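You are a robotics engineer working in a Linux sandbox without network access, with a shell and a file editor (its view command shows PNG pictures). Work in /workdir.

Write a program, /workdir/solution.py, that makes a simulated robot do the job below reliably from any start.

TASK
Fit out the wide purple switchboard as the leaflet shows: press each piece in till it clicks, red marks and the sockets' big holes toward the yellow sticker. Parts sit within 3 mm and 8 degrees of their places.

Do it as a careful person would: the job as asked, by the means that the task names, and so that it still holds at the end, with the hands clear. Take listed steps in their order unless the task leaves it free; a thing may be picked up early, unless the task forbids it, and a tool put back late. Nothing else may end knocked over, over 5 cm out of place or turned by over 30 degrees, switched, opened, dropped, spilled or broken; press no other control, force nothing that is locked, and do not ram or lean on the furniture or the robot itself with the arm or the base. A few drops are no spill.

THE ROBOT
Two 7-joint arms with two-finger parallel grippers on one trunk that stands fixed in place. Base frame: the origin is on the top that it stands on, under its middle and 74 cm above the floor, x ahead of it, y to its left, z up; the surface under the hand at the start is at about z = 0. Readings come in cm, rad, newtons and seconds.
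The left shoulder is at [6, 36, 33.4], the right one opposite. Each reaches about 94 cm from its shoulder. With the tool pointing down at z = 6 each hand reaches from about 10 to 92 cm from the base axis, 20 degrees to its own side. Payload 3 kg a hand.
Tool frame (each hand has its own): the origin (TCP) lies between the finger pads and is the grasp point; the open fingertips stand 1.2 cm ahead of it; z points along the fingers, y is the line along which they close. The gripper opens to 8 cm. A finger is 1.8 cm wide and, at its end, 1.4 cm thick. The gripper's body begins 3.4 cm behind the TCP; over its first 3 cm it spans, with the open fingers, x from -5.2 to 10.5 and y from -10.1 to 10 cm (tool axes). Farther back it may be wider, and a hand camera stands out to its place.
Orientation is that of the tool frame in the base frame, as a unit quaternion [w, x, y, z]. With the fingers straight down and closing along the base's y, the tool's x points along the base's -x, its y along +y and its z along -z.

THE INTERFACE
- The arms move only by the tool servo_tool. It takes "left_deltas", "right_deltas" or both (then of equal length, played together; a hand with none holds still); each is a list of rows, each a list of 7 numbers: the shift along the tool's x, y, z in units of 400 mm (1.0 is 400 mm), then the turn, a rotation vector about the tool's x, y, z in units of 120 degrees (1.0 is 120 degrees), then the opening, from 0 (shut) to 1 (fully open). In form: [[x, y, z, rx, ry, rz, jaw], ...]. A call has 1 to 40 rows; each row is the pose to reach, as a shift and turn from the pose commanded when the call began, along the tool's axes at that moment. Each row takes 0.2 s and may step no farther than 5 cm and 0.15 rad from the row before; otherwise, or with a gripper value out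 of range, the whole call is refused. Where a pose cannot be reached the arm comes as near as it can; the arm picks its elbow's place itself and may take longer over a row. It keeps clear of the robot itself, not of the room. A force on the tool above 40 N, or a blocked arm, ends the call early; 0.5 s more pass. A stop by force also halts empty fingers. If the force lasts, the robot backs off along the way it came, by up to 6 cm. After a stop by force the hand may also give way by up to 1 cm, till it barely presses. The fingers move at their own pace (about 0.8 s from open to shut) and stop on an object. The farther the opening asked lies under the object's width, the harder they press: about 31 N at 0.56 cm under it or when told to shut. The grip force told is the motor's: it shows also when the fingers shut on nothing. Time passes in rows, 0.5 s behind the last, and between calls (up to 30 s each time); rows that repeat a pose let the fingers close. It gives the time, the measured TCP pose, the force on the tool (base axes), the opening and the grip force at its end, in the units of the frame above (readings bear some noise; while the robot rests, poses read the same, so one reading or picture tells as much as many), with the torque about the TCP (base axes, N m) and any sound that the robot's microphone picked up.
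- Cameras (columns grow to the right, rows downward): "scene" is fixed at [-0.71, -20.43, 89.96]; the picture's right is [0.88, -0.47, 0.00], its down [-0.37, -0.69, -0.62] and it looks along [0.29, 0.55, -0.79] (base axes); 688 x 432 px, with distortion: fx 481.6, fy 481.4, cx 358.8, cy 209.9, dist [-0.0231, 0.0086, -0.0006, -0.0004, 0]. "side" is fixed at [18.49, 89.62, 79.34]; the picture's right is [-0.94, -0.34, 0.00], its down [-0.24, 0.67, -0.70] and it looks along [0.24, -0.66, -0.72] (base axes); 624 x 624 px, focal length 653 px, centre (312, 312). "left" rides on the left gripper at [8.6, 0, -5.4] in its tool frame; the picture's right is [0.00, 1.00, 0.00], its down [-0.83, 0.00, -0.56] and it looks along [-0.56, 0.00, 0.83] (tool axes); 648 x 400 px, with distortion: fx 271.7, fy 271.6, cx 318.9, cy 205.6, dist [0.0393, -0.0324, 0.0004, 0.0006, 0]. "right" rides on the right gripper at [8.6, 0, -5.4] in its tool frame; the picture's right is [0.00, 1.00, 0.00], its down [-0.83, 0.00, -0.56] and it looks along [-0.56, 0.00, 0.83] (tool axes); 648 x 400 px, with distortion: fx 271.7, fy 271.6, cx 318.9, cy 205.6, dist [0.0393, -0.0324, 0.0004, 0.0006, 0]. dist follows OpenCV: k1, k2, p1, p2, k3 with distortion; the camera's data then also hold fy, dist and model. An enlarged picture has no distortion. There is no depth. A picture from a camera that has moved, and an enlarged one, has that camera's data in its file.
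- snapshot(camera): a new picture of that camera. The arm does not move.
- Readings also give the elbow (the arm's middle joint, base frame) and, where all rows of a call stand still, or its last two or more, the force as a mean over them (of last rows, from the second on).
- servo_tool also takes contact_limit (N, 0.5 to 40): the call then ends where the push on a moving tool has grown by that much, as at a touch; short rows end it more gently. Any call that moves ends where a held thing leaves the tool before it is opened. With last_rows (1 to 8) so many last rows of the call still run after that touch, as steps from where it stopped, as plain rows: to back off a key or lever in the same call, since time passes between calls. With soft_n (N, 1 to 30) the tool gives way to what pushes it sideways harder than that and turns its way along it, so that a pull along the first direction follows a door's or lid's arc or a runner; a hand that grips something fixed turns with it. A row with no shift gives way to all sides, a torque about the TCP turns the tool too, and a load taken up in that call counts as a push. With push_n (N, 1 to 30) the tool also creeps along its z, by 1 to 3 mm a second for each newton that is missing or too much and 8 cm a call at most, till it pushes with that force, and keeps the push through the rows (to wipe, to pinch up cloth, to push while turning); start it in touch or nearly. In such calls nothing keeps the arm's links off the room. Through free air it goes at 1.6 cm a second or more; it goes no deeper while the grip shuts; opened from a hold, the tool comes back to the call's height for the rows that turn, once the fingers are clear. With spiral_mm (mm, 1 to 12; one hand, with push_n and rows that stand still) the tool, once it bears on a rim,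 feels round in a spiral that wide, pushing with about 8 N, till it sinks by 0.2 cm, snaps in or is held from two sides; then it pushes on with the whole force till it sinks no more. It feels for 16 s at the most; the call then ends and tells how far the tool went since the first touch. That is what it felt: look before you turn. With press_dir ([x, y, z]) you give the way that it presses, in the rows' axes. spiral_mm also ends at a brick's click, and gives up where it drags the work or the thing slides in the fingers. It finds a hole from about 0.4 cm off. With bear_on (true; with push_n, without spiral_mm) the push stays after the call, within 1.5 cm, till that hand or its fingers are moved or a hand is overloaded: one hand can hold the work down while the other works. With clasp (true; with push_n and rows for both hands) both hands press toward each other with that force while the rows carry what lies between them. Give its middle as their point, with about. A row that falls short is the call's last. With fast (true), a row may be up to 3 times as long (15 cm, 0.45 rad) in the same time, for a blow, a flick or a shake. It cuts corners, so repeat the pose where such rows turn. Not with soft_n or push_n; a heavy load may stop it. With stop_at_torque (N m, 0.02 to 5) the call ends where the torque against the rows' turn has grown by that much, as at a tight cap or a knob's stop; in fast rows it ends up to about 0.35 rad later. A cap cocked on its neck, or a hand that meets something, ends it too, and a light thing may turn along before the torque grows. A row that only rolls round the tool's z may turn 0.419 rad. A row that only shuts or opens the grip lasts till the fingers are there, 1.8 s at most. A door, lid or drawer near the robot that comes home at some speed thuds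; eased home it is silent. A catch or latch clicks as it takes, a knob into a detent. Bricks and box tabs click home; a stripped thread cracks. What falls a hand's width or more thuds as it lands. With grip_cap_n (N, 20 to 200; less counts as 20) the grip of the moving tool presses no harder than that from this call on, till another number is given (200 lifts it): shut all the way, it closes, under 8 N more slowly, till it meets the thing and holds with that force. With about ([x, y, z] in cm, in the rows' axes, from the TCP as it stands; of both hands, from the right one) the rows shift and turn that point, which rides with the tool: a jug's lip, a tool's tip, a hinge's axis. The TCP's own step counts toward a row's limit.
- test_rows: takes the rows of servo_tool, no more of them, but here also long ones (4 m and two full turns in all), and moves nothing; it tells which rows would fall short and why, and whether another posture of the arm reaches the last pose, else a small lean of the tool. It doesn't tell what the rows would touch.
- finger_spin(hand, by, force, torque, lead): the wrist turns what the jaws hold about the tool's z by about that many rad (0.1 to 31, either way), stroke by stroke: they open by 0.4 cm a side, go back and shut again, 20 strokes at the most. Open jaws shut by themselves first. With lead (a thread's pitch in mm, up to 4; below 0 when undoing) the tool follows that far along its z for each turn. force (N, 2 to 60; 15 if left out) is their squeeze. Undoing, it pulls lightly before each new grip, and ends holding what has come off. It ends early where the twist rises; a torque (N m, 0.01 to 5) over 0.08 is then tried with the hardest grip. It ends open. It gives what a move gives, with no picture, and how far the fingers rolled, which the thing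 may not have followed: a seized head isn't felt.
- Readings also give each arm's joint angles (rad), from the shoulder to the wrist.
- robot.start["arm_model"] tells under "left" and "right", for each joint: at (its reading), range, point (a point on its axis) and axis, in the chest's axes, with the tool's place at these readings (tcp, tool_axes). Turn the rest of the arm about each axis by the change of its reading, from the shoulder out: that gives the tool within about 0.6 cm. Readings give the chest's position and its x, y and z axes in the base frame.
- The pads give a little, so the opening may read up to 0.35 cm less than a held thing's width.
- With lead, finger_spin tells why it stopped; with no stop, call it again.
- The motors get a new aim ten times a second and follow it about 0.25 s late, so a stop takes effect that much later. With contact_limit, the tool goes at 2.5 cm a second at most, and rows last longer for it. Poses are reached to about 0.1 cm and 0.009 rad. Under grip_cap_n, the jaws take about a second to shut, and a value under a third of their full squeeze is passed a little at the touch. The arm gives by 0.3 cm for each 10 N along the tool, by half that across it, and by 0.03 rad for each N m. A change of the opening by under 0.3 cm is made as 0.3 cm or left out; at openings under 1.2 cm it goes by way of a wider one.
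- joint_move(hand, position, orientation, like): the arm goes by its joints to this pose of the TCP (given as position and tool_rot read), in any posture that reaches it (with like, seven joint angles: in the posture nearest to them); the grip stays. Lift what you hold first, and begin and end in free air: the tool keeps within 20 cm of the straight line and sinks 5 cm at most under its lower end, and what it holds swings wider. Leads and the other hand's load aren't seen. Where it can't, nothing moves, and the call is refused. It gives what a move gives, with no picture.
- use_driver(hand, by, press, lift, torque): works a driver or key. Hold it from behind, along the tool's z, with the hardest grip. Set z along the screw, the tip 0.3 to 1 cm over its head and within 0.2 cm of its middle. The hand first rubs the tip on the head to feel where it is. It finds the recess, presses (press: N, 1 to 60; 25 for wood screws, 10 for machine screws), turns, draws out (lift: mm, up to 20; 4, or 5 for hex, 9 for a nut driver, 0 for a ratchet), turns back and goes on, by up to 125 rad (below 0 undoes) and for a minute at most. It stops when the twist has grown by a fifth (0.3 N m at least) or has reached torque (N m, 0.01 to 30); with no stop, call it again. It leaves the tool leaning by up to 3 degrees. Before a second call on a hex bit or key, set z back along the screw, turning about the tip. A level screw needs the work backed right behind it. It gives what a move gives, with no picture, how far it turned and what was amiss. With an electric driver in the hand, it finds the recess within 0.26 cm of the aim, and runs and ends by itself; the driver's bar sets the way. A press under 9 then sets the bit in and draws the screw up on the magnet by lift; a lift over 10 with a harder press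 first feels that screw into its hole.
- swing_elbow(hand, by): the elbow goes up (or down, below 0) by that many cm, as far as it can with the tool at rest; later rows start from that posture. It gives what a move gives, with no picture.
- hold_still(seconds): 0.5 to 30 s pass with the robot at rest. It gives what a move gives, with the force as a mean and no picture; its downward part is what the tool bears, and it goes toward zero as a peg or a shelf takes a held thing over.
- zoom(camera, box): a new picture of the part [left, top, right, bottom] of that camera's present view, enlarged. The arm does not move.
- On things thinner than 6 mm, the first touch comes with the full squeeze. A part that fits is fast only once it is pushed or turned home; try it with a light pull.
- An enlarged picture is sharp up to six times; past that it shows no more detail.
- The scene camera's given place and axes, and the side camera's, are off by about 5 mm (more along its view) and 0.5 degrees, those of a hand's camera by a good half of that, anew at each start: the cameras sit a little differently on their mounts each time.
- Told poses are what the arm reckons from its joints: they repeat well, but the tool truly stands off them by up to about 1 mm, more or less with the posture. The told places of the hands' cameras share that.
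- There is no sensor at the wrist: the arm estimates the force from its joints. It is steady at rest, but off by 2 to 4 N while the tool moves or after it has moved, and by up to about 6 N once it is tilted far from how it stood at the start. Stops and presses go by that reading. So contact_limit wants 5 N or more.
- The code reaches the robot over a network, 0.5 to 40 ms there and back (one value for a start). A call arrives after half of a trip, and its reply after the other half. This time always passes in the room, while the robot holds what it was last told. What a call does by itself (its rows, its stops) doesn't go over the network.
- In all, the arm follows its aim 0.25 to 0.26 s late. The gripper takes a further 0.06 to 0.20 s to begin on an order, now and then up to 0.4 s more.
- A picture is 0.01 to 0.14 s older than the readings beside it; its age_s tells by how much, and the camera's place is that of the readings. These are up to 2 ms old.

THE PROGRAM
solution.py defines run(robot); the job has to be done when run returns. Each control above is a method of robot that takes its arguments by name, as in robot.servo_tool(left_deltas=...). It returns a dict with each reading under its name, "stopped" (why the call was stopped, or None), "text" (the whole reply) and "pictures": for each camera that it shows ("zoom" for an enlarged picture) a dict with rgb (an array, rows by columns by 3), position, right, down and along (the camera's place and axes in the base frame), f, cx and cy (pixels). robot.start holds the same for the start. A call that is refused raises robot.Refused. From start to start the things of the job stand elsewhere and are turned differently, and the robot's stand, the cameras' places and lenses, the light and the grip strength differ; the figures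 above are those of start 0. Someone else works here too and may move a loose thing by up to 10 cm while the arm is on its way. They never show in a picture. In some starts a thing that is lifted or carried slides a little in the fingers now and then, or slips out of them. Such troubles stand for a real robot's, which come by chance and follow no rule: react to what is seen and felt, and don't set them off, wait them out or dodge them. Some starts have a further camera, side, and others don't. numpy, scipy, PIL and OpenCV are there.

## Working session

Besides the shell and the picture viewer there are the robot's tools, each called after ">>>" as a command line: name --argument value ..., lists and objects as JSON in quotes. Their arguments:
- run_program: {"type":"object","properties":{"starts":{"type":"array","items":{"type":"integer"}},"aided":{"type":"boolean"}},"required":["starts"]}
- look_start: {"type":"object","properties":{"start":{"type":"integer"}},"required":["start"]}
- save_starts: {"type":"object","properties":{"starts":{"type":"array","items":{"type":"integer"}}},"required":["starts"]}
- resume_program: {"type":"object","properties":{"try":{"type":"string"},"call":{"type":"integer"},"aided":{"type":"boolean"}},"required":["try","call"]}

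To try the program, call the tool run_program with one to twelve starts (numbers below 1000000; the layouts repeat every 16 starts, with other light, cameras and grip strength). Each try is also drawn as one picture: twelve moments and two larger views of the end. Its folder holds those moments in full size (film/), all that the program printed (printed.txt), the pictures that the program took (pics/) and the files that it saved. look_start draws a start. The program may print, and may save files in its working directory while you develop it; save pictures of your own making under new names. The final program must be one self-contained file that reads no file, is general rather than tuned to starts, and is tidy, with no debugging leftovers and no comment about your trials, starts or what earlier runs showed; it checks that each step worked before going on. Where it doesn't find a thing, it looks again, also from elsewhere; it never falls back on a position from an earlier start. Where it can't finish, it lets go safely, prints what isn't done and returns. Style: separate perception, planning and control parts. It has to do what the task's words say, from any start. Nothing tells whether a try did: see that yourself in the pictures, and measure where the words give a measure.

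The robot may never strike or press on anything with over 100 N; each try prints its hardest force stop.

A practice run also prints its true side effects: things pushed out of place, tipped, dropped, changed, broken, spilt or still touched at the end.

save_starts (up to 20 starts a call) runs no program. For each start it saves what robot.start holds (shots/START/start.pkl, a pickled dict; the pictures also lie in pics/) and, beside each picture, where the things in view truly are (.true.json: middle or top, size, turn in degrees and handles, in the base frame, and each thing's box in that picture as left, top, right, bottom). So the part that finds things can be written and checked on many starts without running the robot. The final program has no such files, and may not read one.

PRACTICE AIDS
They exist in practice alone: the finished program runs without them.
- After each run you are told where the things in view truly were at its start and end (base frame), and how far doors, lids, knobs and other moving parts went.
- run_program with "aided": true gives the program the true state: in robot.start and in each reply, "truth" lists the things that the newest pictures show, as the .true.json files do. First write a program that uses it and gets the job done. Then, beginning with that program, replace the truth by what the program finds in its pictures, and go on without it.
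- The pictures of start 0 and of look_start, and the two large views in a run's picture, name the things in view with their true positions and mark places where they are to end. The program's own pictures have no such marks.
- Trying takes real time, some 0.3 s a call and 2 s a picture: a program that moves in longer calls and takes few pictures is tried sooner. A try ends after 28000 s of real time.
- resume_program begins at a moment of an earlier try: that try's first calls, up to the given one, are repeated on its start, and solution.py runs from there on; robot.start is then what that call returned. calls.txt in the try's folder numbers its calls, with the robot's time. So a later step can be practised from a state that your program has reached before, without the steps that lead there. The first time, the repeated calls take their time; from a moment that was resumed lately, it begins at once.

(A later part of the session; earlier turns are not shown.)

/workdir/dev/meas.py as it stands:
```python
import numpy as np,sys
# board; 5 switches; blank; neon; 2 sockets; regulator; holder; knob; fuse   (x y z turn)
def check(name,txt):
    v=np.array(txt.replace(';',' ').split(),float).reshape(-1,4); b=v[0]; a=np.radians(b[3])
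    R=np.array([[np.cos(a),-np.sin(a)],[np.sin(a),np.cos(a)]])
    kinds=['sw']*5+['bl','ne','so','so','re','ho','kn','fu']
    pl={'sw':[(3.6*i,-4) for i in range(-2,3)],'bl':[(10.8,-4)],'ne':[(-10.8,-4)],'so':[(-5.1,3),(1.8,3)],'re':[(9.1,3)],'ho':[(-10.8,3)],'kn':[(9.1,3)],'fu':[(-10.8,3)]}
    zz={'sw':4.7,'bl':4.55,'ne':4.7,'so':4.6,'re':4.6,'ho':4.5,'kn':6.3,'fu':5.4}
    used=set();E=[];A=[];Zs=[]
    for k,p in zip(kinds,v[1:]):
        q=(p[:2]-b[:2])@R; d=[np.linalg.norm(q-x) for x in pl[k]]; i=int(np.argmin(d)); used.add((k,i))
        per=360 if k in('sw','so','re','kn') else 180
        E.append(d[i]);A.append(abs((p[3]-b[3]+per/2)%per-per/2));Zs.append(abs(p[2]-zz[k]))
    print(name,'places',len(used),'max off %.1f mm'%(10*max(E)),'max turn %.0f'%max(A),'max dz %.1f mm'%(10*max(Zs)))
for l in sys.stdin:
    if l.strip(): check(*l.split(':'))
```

>>> run_program --starts '[160010,160011,160012,160015,512014,512012,512010,512003]'

```text
start 160010: the program ran to its end; ended at 893 s after 421 calls; force stops 2, the hardest at 40 N; side effects: none; picture: runs/051_start160010/film.png
truly, at the start (base frame, cm): wide purple switchboard middle [36.5, 24.5, 2.5], turned -90.0 degrees; clip-in switch middle [17.3, 47.7, 1.1], turned -108.0 degrees; clip-in switch middle [32.2, 45.6, 1.1], turned 110.0 degrees; clip-in switch middle [39.9, 44.5, 1.1], turned -6.0 degrees; clip-in switch middle [19.6, 29.2, 1.1], turned 52.0 degrees; clip-in switch middle [38.4, 52.1, 1.1], turned -92.0 degrees; clip-in blank middle [47.8, 50.6, 0.9], turned -30.0 degrees; neon indicator middle [15.5, -10.5, 1.1], turned 16.0 degrees; clip-in socket middle [29.1, -7.3, 0.8], turned 172.0 degrees; clip-in socket middle [29.2, 4.6, 0.8], turned 39.0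 degrees; fan regulator middle [46.1, 4.1, 2.0], turned 43.0 degrees; fuse holder middle [15.7, 7.4, 0.9], turned 47.0 degrees; regulator knob middle [37.3, 2.1, 0.9], turned -6.0 degrees; blue fuse middle [19.0, -1.2, 1.4], turned -109.0 degrees; long side middle [50.0, 66.0, 2.0], turned -2.0 degrees; long side middle [50.0, 72.5, 2.0], turned 2.0 degrees
truly, at the end (base frame, cm): wide purple switchboard middle [37.3, 24.6, 2.5], turned -90.0 degrees; clip-in switch middle [33.2, 17.5, 4.7], turned -91.0 degrees; clip-in switch middle [33.3, 24.7, 4.7], turned -90.0 degrees; clip-in switch middle [33.3, 28.3, 4.7], turned -90.0 degrees; clip-in switch middle [33.3, 31.9, 4.7], turned -90.0 degrees; clip-in switch middle [33.2, 21.1, 4.7], turned -90.0 degrees; clip-in blank middle [33.2, 13.9, 4.5], turned -90.0 degrees; neon indicator middle [33.4, 35.5, 4.7], turned 90.0 degrees; clip-in socket middle [40.3, 29.7, 4.6], turned -90.0 degrees; clip-in socket middle [40.3, 22.8, 4.6], turned -90.0 degrees; fan regulator middle [40.2, 15.5, 4.6], turned -90.0 degrees; fuse holder middle [40.4, 35.4, 4.5], turned -90.0 degrees; regulator knob middle [40.2, 15.5, 6.3], turned -90.0 degrees; blue fuse middle [40.4, 35.4, 5.4], turned -91.0 degrees
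All parts are fitted.

start 160011: the program ran to its end; ended at 813 s after 431 calls; force stops 1, the hardest at 40 N; side effects: none; picture: runs/051_start160011/film.png
truly, at the start (base frame, cm): wide purple switchboard middle [37.8, 7.7, 2.5], turned -95.0 degrees; clip-in switch middle [25.0, 1.8, 1.1], turned -164.0 degrees; clip-in switch middle [23.3, 33.3, 1.1], turned -173.0 degrees; clip-in switch middle [22.9, 12.1, 1.1], turned 124.0 degrees; clip-in switch middle [21.7, 21.7, 1.1], turned 167.0 degrees; clip-in switch middle [41.5, 30.2, 1.1], turned -147.0 degrees; clip-in blank middle [43.9, 40.6, 0.9], turned 120.0 degrees; neon indicator middle [9.5, 4.7, 1.1], turned -171.0 degrees; clip-in socket middle [26.0, -13.7, 0.8], turned 52.0 degrees; clip-in socket middle [14.3, -15.2, 0.8], turned 29.0 degrees; fan regulator middle [43.6, -12.0, 2.0], turned 72.0 degrees; fuse holder middle [41.8, -22.7, 0.9], turned 79.0 degrees; regulator knob middle [35.9, -14.6, 0.9], turned 66.0 degrees; blue fuse middle [11.8, 21.7, 1.4], turned -76.0 degrees; long side middle [50.0, 51.0, 2.0], turned -2.0 degrees; switchboard leaflet middle [61.4, 11.5, 13.3], turned -92.0 degrees
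truly, at the end (base frame, cm): wide purple switchboard middle [38.2, 7.8, 2.5], turned -94.0 degrees; clip-in switch middle [34.2, 8.1, 4.7], turned -95.0 degrees; clip-in switch middle [33.9, 4.5, 4.7], turned -95.0 degrees; clip-in switch middle [33.6, 0.9, 4.7], turned -94.0 degrees; clip-in switch middle [34.5, 11.7, 4.7], turned -94.0 degrees; clip-in switch middle [34.7, 15.2, 4.7], turned -95.0 degrees; clip-in blank middle [33.3, -2.7, 4.5], turned -94.0 degrees; neon indicator middle [35.0, 18.8, 4.7], turned -94.0 degrees; clip-in socket middle [41.6, 12.6, 4.6], turned -94.0 degrees; clip-in socket middle [41.0, 5.7, 4.6], turned -94.0 degrees; fan regulator middle [40.4, -1.6, 4.6], turned -94.0 degrees; fuse holder middle [42.0, 18.3, 4.5], turned -94.0 degrees; regulator knob middle [40.4, -1.6, 6.3], turned -94.0 degrees; blue fuse middle [42.0, 18.3, 5.4], turned -94.0 degrees
Setback: a part slipped out of the right hand.
All parts are fitted.

start 160012: the program ran to its end; ended at 864 s after 452 calls; force stops 1, the hardest at 40 N; side effects: none; picture: runs/051_start160012/film.png
truly, at the start (base frame, cm): wide purple switchboard middle [31.3, 11.5, 2.5], turned -94.0 degrees; clip-in switch middle [14.7, 6.2, 1.1], turned 67.0 degrees; clip-in switch middle [17.0, 23.8, 1.1], turned 122.0 degrees; clip-in switch middle [40.5, 33.3, 1.1], turned 8.0 degrees; clip-in switch middle [57.9, 36.6, 1.1], turned -52.0 degrees; clip-in switch middle [24.2, 35.6, 1.1], turned 59.0 degrees; clip-in blank middle [33.7, 33.4, 0.9], turned 156.0 degrees; neon indicator middle [16.7, -16.2, 1.1], turned -109.0 degrees; clip-in socket middle [2.6, -11.4, 0.8], turned 167.0 degrees; clip-in socket middle [12.5, 14.7, 0.8],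 turned 30.0 degrees; fan regulator middle [32.2, -11.0, 2.0], turned -22.0 degrees; fuse holder middle [31.0, -19.8, 0.9], turned 23.0 degrees; regulator knob middle [24.2, -14.8, 0.9], turned 28.0 degrees; blue fuse middle [7.9, 22.9, 1.4], turned 101.0 degrees; switchboard leaflet middle [56.9, 9.5, 13.3], turned -90.0 degrees; long side middle [45.0, 51.0, 2.0], turned -2.0 degrees
truly, at the end (base frame, cm): wide purple switchboard middle [31.6, 11.7, 2.5], turned -94.0 degrees; clip-in switch middle [27.6, 12.0, 4.7], turned -93.0 degrees; clip-in switch middle [27.9, 15.6, 4.7], turned -94.0 degrees; clip-in switch middle [28.1, 19.2, 4.7], turned -93.0 degrees; clip-in switch middle [27.2, 4.8, 4.7], turned -93.0 degrees; clip-in switch middle [27.4, 8.4, 4.7], turned -94.0 degrees; clip-in blank middle [26.9, 1.2, 4.5], turned 86.0 degrees; neon indicator middle [28.3, 22.8, 4.7], turned -94.0 degrees; clip-in socket middle [34.5, 9.8, 4.6], turned -94.0 degrees; clip-in socket middle [34.9, 16.6, 4.6], turned -94.0 degrees; fan regulator middle [34.0, 2.5, 4.6], turned -94.0 degrees; fuse holder middle [35.3, 22.3, 4.5], turned 86.0 degrees; regulator knob middle [34.0, 2.5, 6.3], turned -93.0 degrees; blue fuse middle [35.3, 22.3, 5.4], turned 86.0 degrees
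All parts are fitted.

start 160015: the program ran to its end; ended at 1579 s after 665 calls; force stops 2, the hardest at 40 N; side effects: none; picture: runs/051_start160015/film.png
truly, at the start (base frame, cm): wide purple switchboard middle [36.5, 14.5, 2.5], turned -90.0 degrees; clip-in switch middle [13.7, 22.7, 1.1], turned 64.0 degrees; clip-in switch middle [31.8, 38.3, 1.1], turned -63.0 degrees; clip-in switch middle [53.9, 41.0, 1.1], turned -169.0 degrees; clip-in switch middle [47.7, 7.8, 1.1], turned -175.0 degrees; clip-in switch middle [23.8, 38.4, 1.1], turned -86.0 degrees; clip-in blank middle [43.2, 39.4, 0.9], turned -64.0 degrees; neon indicator middle [12.9, -11.0, 1.1], turned -153.0 degrees; clip-in socket middle [17.4, -0.4, 0.8], turned -101.0 degrees; clip-in socket middle [35.9, -6.1, 0.8], turned 130.0 degrees; fan regulator middle [45.6, -6.2, 2.0], turned -97.0 degrees; fuse holder middle [42.6, -19.0, 0.9], turned 106.0 degrees; regulator knob middle [20.2, -8.7, 0.9], turned -119.0 degrees; blue fuse middle [24.4, 10.5, 1.4], turned 69.0 degrees; switchboard leaflet middle [61.2, 14.9, 13.3], turned -91.0 degrees; long side middle [50.0, 56.0, 2.0], turned -2.0 degrees
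truly, at the end (base frame, cm): wide purple switchboard middle [36.9, 14.7, 2.5], turned -91.0 degrees; clip-in switch middle [32.9, 14.7, 4.7], turned -91.0 degrees; clip-in switch middle [33.0, 21.9, 4.7], turned -91.0 degrees; clip-in switch middle [32.8, 7.5, 4.7], turned -91.0 degrees; clip-in switch middle [33.0, 18.3, 4.7], turned -91.0 degrees; clip-in switch middle [32.9, 11.1, 4.7], turned -91.0 degrees; clip-in blank middle [32.8, 3.9, 4.5], turned -90.0 degrees; neon indicator middle [33.1, 25.5, 4.7], turned -91.0 degrees; clip-in socket middle [40.0, 19.7, 4.6], turned -91.0 degrees; clip-in socket middle [39.9, 12.8, 4.6], turned -90.0 degrees; fan regulator middle [39.8, 5.5, 4.6], turned -91.0 degrees; fuse holder middle [40.1, 25.4, 4.5], turned -90.0 degrees; regulator knob middle [39.8, 5.5, 6.3], turned -91.0 degrees; blue fuse middle [40.1, 25.4, 5.4], turned 90.0 degrees
Setback: a part slipped out of the right hand.
Setback: something is in the way of the left hand.
Setback: something is in the way of the right hand.
Setback: the fingers met something beside the fuse holder.
Setback: something is in the way of the right hand.
Setback: the fingers met something beside the fuse holder.
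Setback: the fingers met something beside the fuse holder.
All parts are fitted.

start 512014: the program ran to its end; ended at 669 s after 376 calls; force stops 1, the hardest at 40 N; side effects: none; picture: runs/051_start512014/film.png
truly, at the start (base frame, cm): wide purple switchboard middle [31.5, 9.5, 2.5], turned -90.0 degrees; clip-in switch middle [31.3, 34.1, 1.1], turned -178.0 degrees; clip-in switch middle [57.1, 37.9, 1.1], turned -105.0 degrees; clip-in switch middle [39.4, 29.4, 1.1], turned -107.0 degrees; clip-in switch middle [17.9, 27.9, 1.1], turned 46.0 degrees; clip-in switch middle [24.1, 36.7, 1.1], turned 72.0 degrees; clip-in blank middle [43.0, 22.7, 0.9], turned -177.0 degrees; neon indicator middle [41.9, -21.8, 1.1], turned 72.0 degrees; clip-in socket middle [17.2, -12.4, 0.8], turned -69.0 degrees; clip-in socket middle [34.1, -10.5, 0.8], turned 75.0 degrees; fan regulator middle [27.9, -19.8, 2.0], turned 144.0 degrees; fuse holder middle [41.7, -10.9, 0.9], turned -176.0 degrees; regulator knob middle [24.1, -12.1, 0.9], turned 15.0 degrees; blue fuse middle [14.7, -0.4, 1.4], turned -20.0 degrees; switchboard leaflet middle [56.9, 9.5, 13.3], turned -90.0 degrees; long side middle [45.0, 51.0, 2.0], turned -2.0 degrees
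truly, at the end (base frame, cm): wide purple switchboard middle [32.4, 9.6, 2.5], turned -89.0 degrees; clip-in switch middle [28.4, 13.1, 4.7], turned -89.0 degrees; clip-in switch middle [28.4, 9.5, 4.7], turned -89.0 degrees; clip-in switch middle [28.3, 16.7, 4.7], turned -89.0 degrees; clip-in switch middle [28.5, 5.9, 4.7], turned -89.0 degrees; clip-in switch middle [28.6, 2.3, 4.7], turned -89.0 degrees; clip-in blank middle [28.6, -1.3, 4.5], turned -89.0 degrees; neon indicator middle [28.2, 20.3, 4.7], turned 91.0 degrees; clip-in socket middle [35.3, 14.7, 4.6], turned -89.0 degrees; clip-in socket middle [35.5, 7.8, 4.6], turned -89.0 degrees; fan regulator middle [35.6, 0.5, 4.6], turned -89.0 degrees; fuse holder middle [35.2, 20.4, 4.5], turned -89.0 degrees; regulator knob middle [35.6, 0.5, 6.3], turned -88.0 degrees; blue fuse middle [35.3, 20.4, 5.4], turned -89.0 degrees
All parts are fitted.

start 512012: the program ran to its end; ended at 995 s after 491 calls; force stops 0; side effects: none; picture: runs/051_start512012/film.png
truly, at the start (base frame, cm): wide purple switchboard middle [31.3, 11.6, 2.5], turned -94.0 degrees; clip-in switch middle [14.7, 6.2, 1.1], turned 67.0 degrees; clip-in switch middle [16.9, 23.8, 1.1], turned 122.0 degrees; clip-in switch middle [40.5, 33.3, 1.1], turned 8.0 degrees; clip-in switch middle [57.8, 36.6, 1.1], turned -52.0 degrees; clip-in switch middle [24.2, 35.6, 1.1], turned 59.0 degrees; clip-in blank middle [33.6, 33.4, 0.9], turned 156.0 degrees; neon indicator middle [16.7, -16.2, 1.1], turned -109.0 degrees; clip-in socket middle [2.6, -11.4, 0.8], turned 167.0 degrees; clip-in socket middle [12.5, 14.8, 0.8], turned 30.0 degrees; fan regulator middle [32.2, -11.0, 2.0], turned -22.0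 degrees; fuse holder middle [31.0, -19.7, 0.9], turned 23.0 degrees; regulator knob middle [24.2, -14.8, 0.9], turned 28.0 degrees; blue fuse middle [7.9, 22.9, 1.4], turned 101.0 degrees; switchboard leaflet middle [56.9, 9.5, 13.3], turned -90.0 degrees; long side middle [45.0, 51.0, 2.0], turned -2.0 degrees
truly, at the end (base frame, cm): wide purple switchboard middle [31.6, 11.6, 2.5], turned -95.0 degrees; clip-in switch middle [27.6, 12.0, 4.7], turned -95.0 degrees; clip-in switch middle [27.9, 15.6, 4.7], turned -95.0 degrees; clip-in switch middle [28.2, 19.1, 4.7], turned -95.0 degrees; clip-in switch middle [27.0, 4.8, 4.7], turned -95.0 degrees; clip-in switch middle [27.3, 8.4, 4.7], turned -95.0 degrees; clip-in blank middle [26.7, 1.2, 4.5], turned 85.0 degrees; neon indicator middle [28.5, 22.7, 4.7], turned -95.0 degrees; clip-in socket middle [34.4, 9.6, 4.6], turned -95.0 degrees; clip-in socket middle [35.0, 16.5, 4.6], turned -95.0 degrees; fan regulator middle [33.8, 2.3, 4.6], turned -95.0 degrees; fuse holder middle [35.5, 22.1, 4.5], turned 85.0 degrees; regulator knob middle [33.8, 2.3, 6.3], turned -94.0 degrees; blue fuse middle [35.5, 22.1, 5.4], turned 86.0 degrees
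Setback: a part slipped out of the left hand.
All parts are fitted.

start 512010: the program ran to its end; ended at 957 s after 437 calls; force stops 2, the hardest at 40 N; side effects: none; picture: runs/051_start512010/film.png
truly, at the start (base frame, cm): wide purple switchboard middle [36.5, 24.5, 2.5], turned -90.0 degrees; clip-in switch middle [17.3, 47.7, 1.1], turned -108.0 degrees; clip-in switch middle [32.2, 45.6, 1.1], turned 110.0 degrees; clip-in switch middle [39.9, 44.5, 1.1], turned -6.0 degrees; clip-in switch middle [19.6, 29.2, 1.1], turned 52.0 degrees; clip-in switch middle [38.4, 52.1, 1.1], turned -92.0 degrees; clip-in blank middle [47.8, 50.6, 0.9], turned -30.0 degrees; neon indicator middle [15.5, -10.5, 1.1], turned 16.0 degrees; clip-in socket middle [29.1, -7.3, 0.8], turned 172.0 degrees; clip-in socket middle [29.2, 4.6, 0.8], turned 39.0 degrees; fan regulator middle [46.1, 4.1, 2.0], turned 43.0 degrees; fuse holder middle [15.7, 7.4, 0.9], turned 47.0 degrees; regulator knob middle [37.3, 2.1, 0.9], turned -6.0 degrees; blue fuse middle [19.0, -1.2, 1.4], turned -109.0 degrees; long side middle [50.0, 66.0, 2.0], turned -2.0 degrees; long side middle [50.0, 72.5, 2.0], turned 2.0 degrees
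truly, at the end (base frame, cm): wide purple switchboard middle [36.8, 24.6, 2.5], turned -90.0 degrees; clip-in switch middle [32.9, 17.4, 4.7], turned -89.0 degrees; clip-in switch middle [32.8, 24.6, 4.7], turned -90.0 degrees; clip-in switch middle [32.8, 28.2, 4.7], turned -90.0 degrees; clip-in switch middle [32.8, 31.8, 4.7], turned -90.0 degrees; clip-in switch middle [32.9, 21.0, 4.7], turned -89.0 degrees; clip-in blank middle [32.9, 13.8, 4.5], turned -89.0 degrees; neon indicator middle [32.8, 35.4, 4.7], turned 90.0 degrees; clip-in socket middle [39.8, 29.7, 4.6], turned -90.0 degrees; clip-in socket middle [39.9, 22.8, 4.6], turned -90.0 degrees; fan regulator middle [39.9, 15.5, 4.6], turned -89.0 degrees; fuse holder middle [39.8, 35.4, 4.5], turned -89.0 degrees; regulator knob middle [39.9, 15.5, 6.3], turned -90.0 degrees; blue fuse middle [39.8, 35.4, 5.4], turned -89.0 degrees
Setback: a part slipped out of the right hand.
All parts are fitted.

start 512003: the program ran to its end; ended at 749 s after 401 calls; force stops 1, the hardest at 40 N; side effects: none; picture: runs/051_start512003/film.png
truly, at the start (base frame, cm): wide purple switchboard middle [35.8, 13.2, 2.5], turned -89.0 degrees; clip-in switch middle [17.4, 20.2, 1.1], turned -79.0 degrees; clip-in switch middle [17.0, 13.4, 1.1], turned 118.0 degrees; clip-in switch middle [47.7, 6.9, 1.1], turned -178.0 degrees; clip-in switch middle [39.6, 32.5, 1.1], turned -18.0 degrees; clip-in switch middle [20.0, 26.9, 1.1], turned -160.0 degrees; clip-in blank middle [54.3, 42.6, 0.9], turned 32.0 degrees; neon indicator middle [27.9, -5.4, 1.1], turned -93.0 degrees; clip-in socket middle [53.4, -15.2, 0.8], turned 55.0 degrees; clip-in socket middle [24.8, -12.5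, 0.8], turned 1.0 degrees; fan regulator middle [39.7, -10.4, 2.0], turned 93.0 degrees; fuse holder middle [12.7, 1.0, 0.9], turned 117.0 degrees; regulator knob middle [47.0, -1.9, 0.9], turned 80.0 degrees; blue fuse middle [24.1, 10.2, 1.4], turned 147.0 degrees; long side middle [50.0, 56.0, 2.0], turned -2.0 degrees; long side middle [50.0, 62.5, 2.0], turned 2.0 degrees
truly, at the end (base frame, cm): wide purple switchboard middle [36.1, 13.3, 2.5], turned -90.0 degrees; clip-in switch middle [32.0, 20.4, 4.7], turned -90.0 degrees; clip-in switch middle [32.1, 13.2, 4.7], turned -90.0 degrees; clip-in switch middle [32.1, 16.8, 4.7], turned -90.0 degrees; clip-in switch middle [32.1, 6.0, 4.7], turned -89.0 degrees; clip-in switch middle [32.1, 9.6, 4.7], turned -89.0 degrees; clip-in blank middle [32.2, 2.4, 4.5], turned -90.0 degrees; neon indicator middle [32.0, 24.0, 4.7], turned -90.0 degrees; clip-in socket middle [39.1, 11.5, 4.6], turned -90.0 degrees; clip-in socket middle [39.1, 18.4, 4.6], turned -90.0 degrees; fan regulator middle [39.2, 4.2, 4.6], turned -90.0 degrees; fuse holder middle [39.0, 24.1, 4.5], turned 91.0 degrees; regulator knob middle [39.2, 4.2, 6.3], turned -90.0 degrees; blue fuse middle [39.1, 24.1, 5.4], turned 91.0 degrees
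All parts are fitted.
```

```bash
cd /workdir; ls runs/050_start160007; cat runs/050_start160007/printed.txt | head -20
```

```text
calls.txt
film
film.png
pics
printed.txt
solution.py
Setback: the fingers did not close on the switch.
All parts are fitted.
```

```bash
cd /workdir; python3 dev/meas.py <<'E'
160010: 37.3 24.6 2.5 -90; 33.2 17.5 4.7 -91; 33.3 24.7 4.7 -90; 33.3 28.3 4.7 -90; 33.3 31.9 4.7 -90; 33.2 21.1 4.7 -90; 33.2 13.9 4.5 -90; 33.4 35.5 4.7 90; 40.3 29.7 4.6 -90; 40.3 22.8 4.6 -90; 40.2 15.5 4.6 -90; 40.4 35.4 4.5 -90; 40.2 15.5 6.3 -90; 40.4 35.4 5.4 -91
160011: 38.2 7.8 2.5 -94; 34.2 8.1 4.7 -95; 33.9 4.5 4.7 -95; 33.6 0.9 4.7 -94; 34.5 11.7 4.7 -94; 34.7 15.2 4.7 -95; 33.3 -2.7 4.5 -94; 35.0 18.8 4.7 -94; 41.6 12.6 4.6 -94; 41.0 5.7 4.6 -94; 40.4 -1.6 4.6 -94; 42.0 18.3 4.5 -94; 40.4 -1.6 6.3 -94; 42.0 18.3 5.4 -94
160012: 31.6 11.7 2.5 -94; 27.6 12.0 4.7 -93; 27.9 15.6 4.7 -94; 28.1 19.2 4.7 -93; 27.2 4.8 4.7 -93; 27.4 8.4 4.7 -94; 26.9 1.2 4.5 86; 28.3 22.8 4.7 -94; 34.5 9.8 4.6 -94; 34.9 16.6 4.6 -94; 34.0 2.5 4.6 -94; 35.3 22.3 4.5 86; 34.0 2.5 6.3 -93; 35.3 22.3 5.4 86
160015: 36.9 14.7 2.5 -91; 32.9 14.7 4.7 -91; 33.0 21.9 4.7 -91; 32.8 7.5 4.7 -91; 33.0 18.3 4.7 -91; 32.9 11.1 4.7 -91; 32.8 3.9 4.5 -90; 33.1 25.5 4.7 -91; 40.0 19.7 4.6 -91; 39.9 12.8 4.6 -90; 39.8 5.5 4.6 -91; 40.1 25.4 4.5 -90; 39.8 5.5 6.3 -91; 40.1 25.4 5.4 90
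512014: 32.4 9.6 2.5 -89; 28.4 13.1 4.7 -89; 28.4 9.5 4.7 -89; 28.3 16.7 4.7 -89; 28.5 5.9 4.7 -89; 28.6 2.3 4.7 -89; 28.6 -1.3 4.5 -89; 28.2 20.3 4.7 91; 35.3 14.7 4.6 -89; 35.5 7.8 4.6 -89; 35.6 0.5 4.6 -89; 35.2 20.4 4.5 -89; 35.6 0.5 6.3 -88; 35.3 20.4 5.4 -89
512012: 31.6 11.6 2.5 -95; 27.6 12.0 4.7 -95; 27.9 15.6 4.7 -95; 28.2 19.1 4.7 -95; 27.0 4.8 4.7 -95; 27.3 8.4 4.7 -95; 26.7 1.2 4.5 85; 28.5 22.7 4.7 -95; 34.4 9.6 4.6 -95; 35.0 16.5 4.6 -95; 33.8 2.3 4.6 -95; 35.5 22.1 4.5 85; 33.8 2.3 6.3 -94; 35.5 22.1 5.4 86
512010: 36.8 24.6 2.5 -90; 32.9 17.4 4.7 -89; 32.8 24.6 4.7 -90; 32.8 28.2 4.7 -90; 32.8 31.8 4.7 -90; 32.9 21.0 4.7 -89; 32.9 13.8 4.5 -89; 32.8 35.4 4.7 90; 39.8 29.7 4.6 -90; 39.9 22.8 4.6 -90; 39.9 15.5 4.6 -89; 39.8 35.4 4.5 -89; 39.9 15.5 6.3 -90; 39.8 35.4 5.4 -89
512003: 36.1 13.3 2.5 -90; 32.0 20.4 4.7 -90; 32.1 13.2 4.7 -90; 32.1 16.8 4.7 -90; 32.1 6.0 4.7 -89; 32.1 9.6 4.7 -89; 32.2 2.4 4.5 -90; 32.0 24.0 4.7 -90; 39.1 11.5 4.6 -90; 39.1 18.4 4.6 -90; 39.2 4.2 4.6 -90; 39.0 24.1 4.5 91; 39.2 4.2 6.3 -90; 39.1 24.1 5.4 91
E
cmp solution.py runs/051_start160015/solution.py && echo same; cat runs/051_start160015/printed.txt; head -5 runs/051_start160015/calls.txt; ls runs/051_start160015/film runs/051_start160015/pics | head -30; ls runs/051_start160015/pics | wc -l
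```

```text
160010 places 13 max off 1.4 mm max turn 1 max dz 0.5 mm
160011 places 13 max off 1.9 mm max turn 1 max dz 0.5 mm
160012 places 13 max off 1.1 mm max turn 1 max dz 0.5 mm
160015 places 13 max off 1.1 mm max turn 1 max dz 0.5 mm
512014 places 13 max off 1.0 mm max turn 1 max dz 0.5 mm
512012 places 13 max off 0.9 mm max turn 1 max dz 0.5 mm
512010 places 13 max off 1.0 mm max turn 1 max dz 0.5 mm
512003 places 13 max off 1.4 mm max turn 1 max dz 0.5 mm
same
Setback: a part slipped out of the right hand.
Setback: something is in the way of the left hand.
Setback: something is in the way of the right hand.
Setback: the fingers met something beside the fuse holder.
Setback: something is in the way of the right hand.
Setback: the fingers met something beside the fuse holder.
Setback: the fingers met something beside the fuse holder.
All parts are fitted.
1 1.6 s servo_tool
2 1.6 s zoom
3 3.8 s servo_tool
4 3.9 s zoom
5 7.2 s joint_move
runs/051_start160015/film:
00_0s.png
01_55s.png
02_93s.png
03_119s.png
04_149s.png
05_276s.png
06_402s.png
07_676s.png
08_870s.png
09_1089s.png
10_1494s.png
11_1579s.png

runs/051_start160015/pics:
000_left.json
000_left.png
000_right.json
000_right.png
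000_scene.json
000_scene.png
000_side.json
000_side.png
002_zoom.json
002_zoom.png
004_zoom.json
004_zoom.png
008_zoom.json
008_zoom.png
009_zoom.json
404
```

View /workdir/runs/051_start160015/film.png

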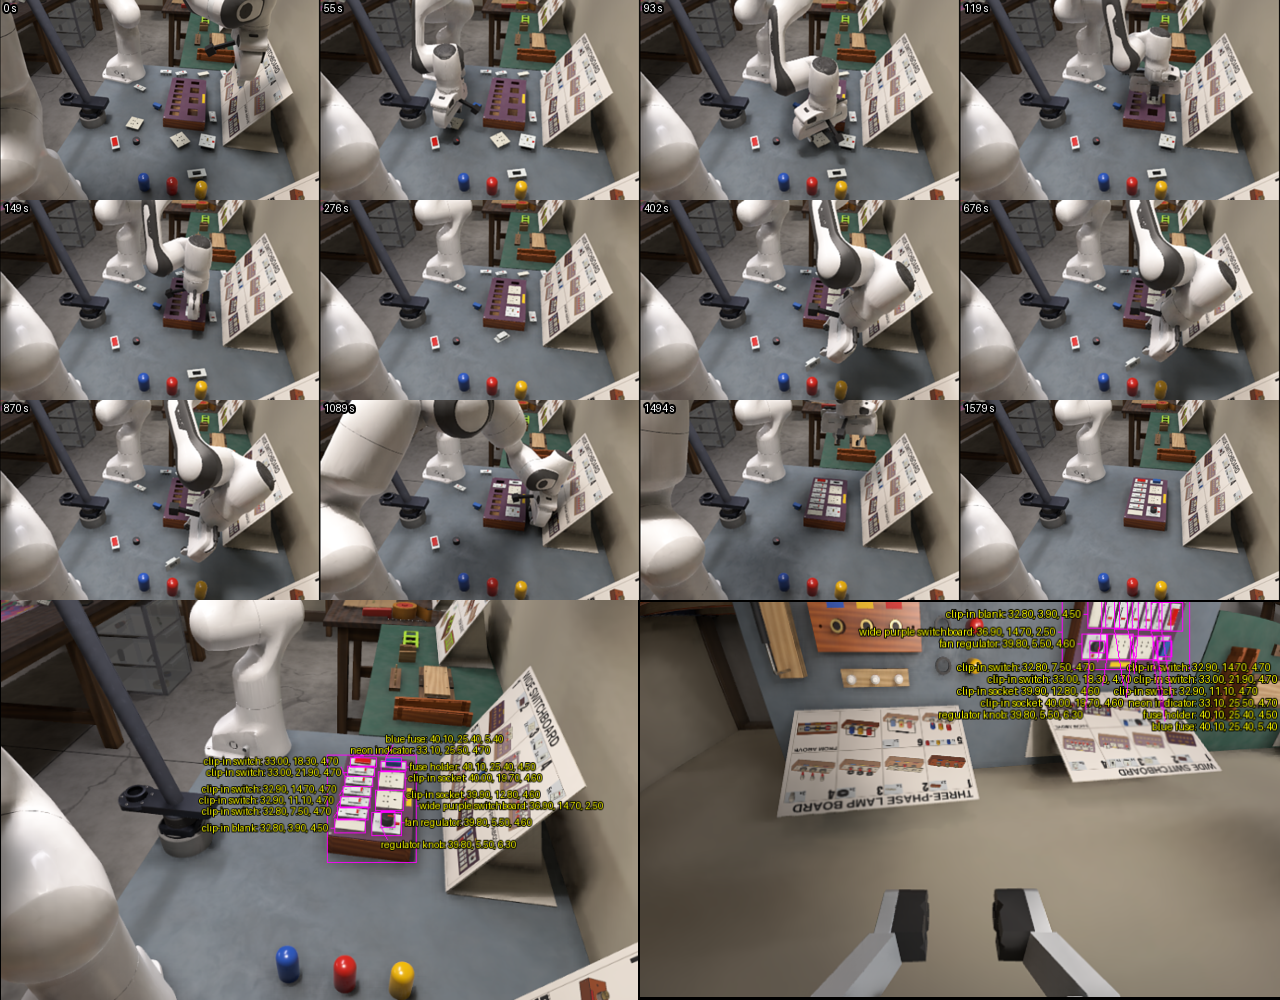

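```bash
cd /workdir; cat runs/050_start*/printed.txt runs/051_start*/printed.txt | sort | uniq -c | sort -rn; for d in runs/050_start* runs/051_start*; do cmp -s solution.py $d/solution.py || echo "differs $d"; done; echo ---; grep -n -i "debug\|trial\|earlier run\|truth\|TODO\|imwrite\|\.save(\|start [0-9]" solution.py; echo ---; grep -n "print(" solution.py; grep -n "^import\|^from\|^# ---\|^# ===" solution.py | head -30; sed -n 1,25p solution.py
```

```text
     20 All parts are fitted.
      5 Setback: a part slipped out of the right hand.
      3 Setback: the right hand does not reach the blank.
      3 Setback: the fingers met something beside the fuse holder.
      2 Setback: the switch has to be taken in another way.
      2 Setback: the socket has to be taken in another way.
      2 Setback: something is in the way of the right hand.
      2 Setback: a part slipped out of the left hand.
      1 Setback: the fingers did not close on the switch.
      1 Setback: the fingers did not close on the socket.
      1 Setback: the fingers did not close on the regulator.
      1 Setback: something is in the way of the left hand.
---
---
2454:                print(f"Setback: {setback}.")
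2478:        print(f"Stopping: {trouble}.")
2481:    print("Not fitted: " + ", ".join(missing) + "." if missing else "All parts are fitted.")
6:import contextlib
7:import functools
8:import itertools
9:from dataclasses import dataclass, field, replace
11:import cv2
12:import numpy as np
13:from scipy.ndimage import gaussian_filter1d
14:from scipy.spatial.distance import cdist
15:from scipy.spatial.transform import Rotation
17:# ======================================================================================================
19:# ======================================================================================================
119:# ======================================================================================================
121:# ======================================================================================================
506:# ======================================================================================================
508:# ======================================================================================================
697:# ======================================================================================================
699:# ======================================================================================================
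1195:# ======================================================================================================
1197:# ======================================================================================================
1396:# ======================================================================================================
1398:# ======================================================================================================
1862:# ======================================================================================================
1864:# ======================================================================================================
2015:# ======================================================================================================
2017:# ======================================================================================================
"""Fits out the wide purple switchboard in the order of its leaflet.

The file has five parts: geometry, the shapes of the things, perception, planning and control.
Lengths are in cm, angles in rad, and poses are 4 x 4 matrices in the base frame unless named otherwise.
"""
import contextlib
import functools
import itertools
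from dataclasses import dataclass, field, replace

import cv2
import numpy as np
from scipy.ndimage import gaussian_filter1d
from scipy.spatial.distance import cdist
from scipy.spatial.transform import Rotation

# ======================================================================================================
# Geometry
# ======================================================================================================

X, Y, Z = np.eye(3)
DEG = np.pi / 180


def rot(axis, angle):
```

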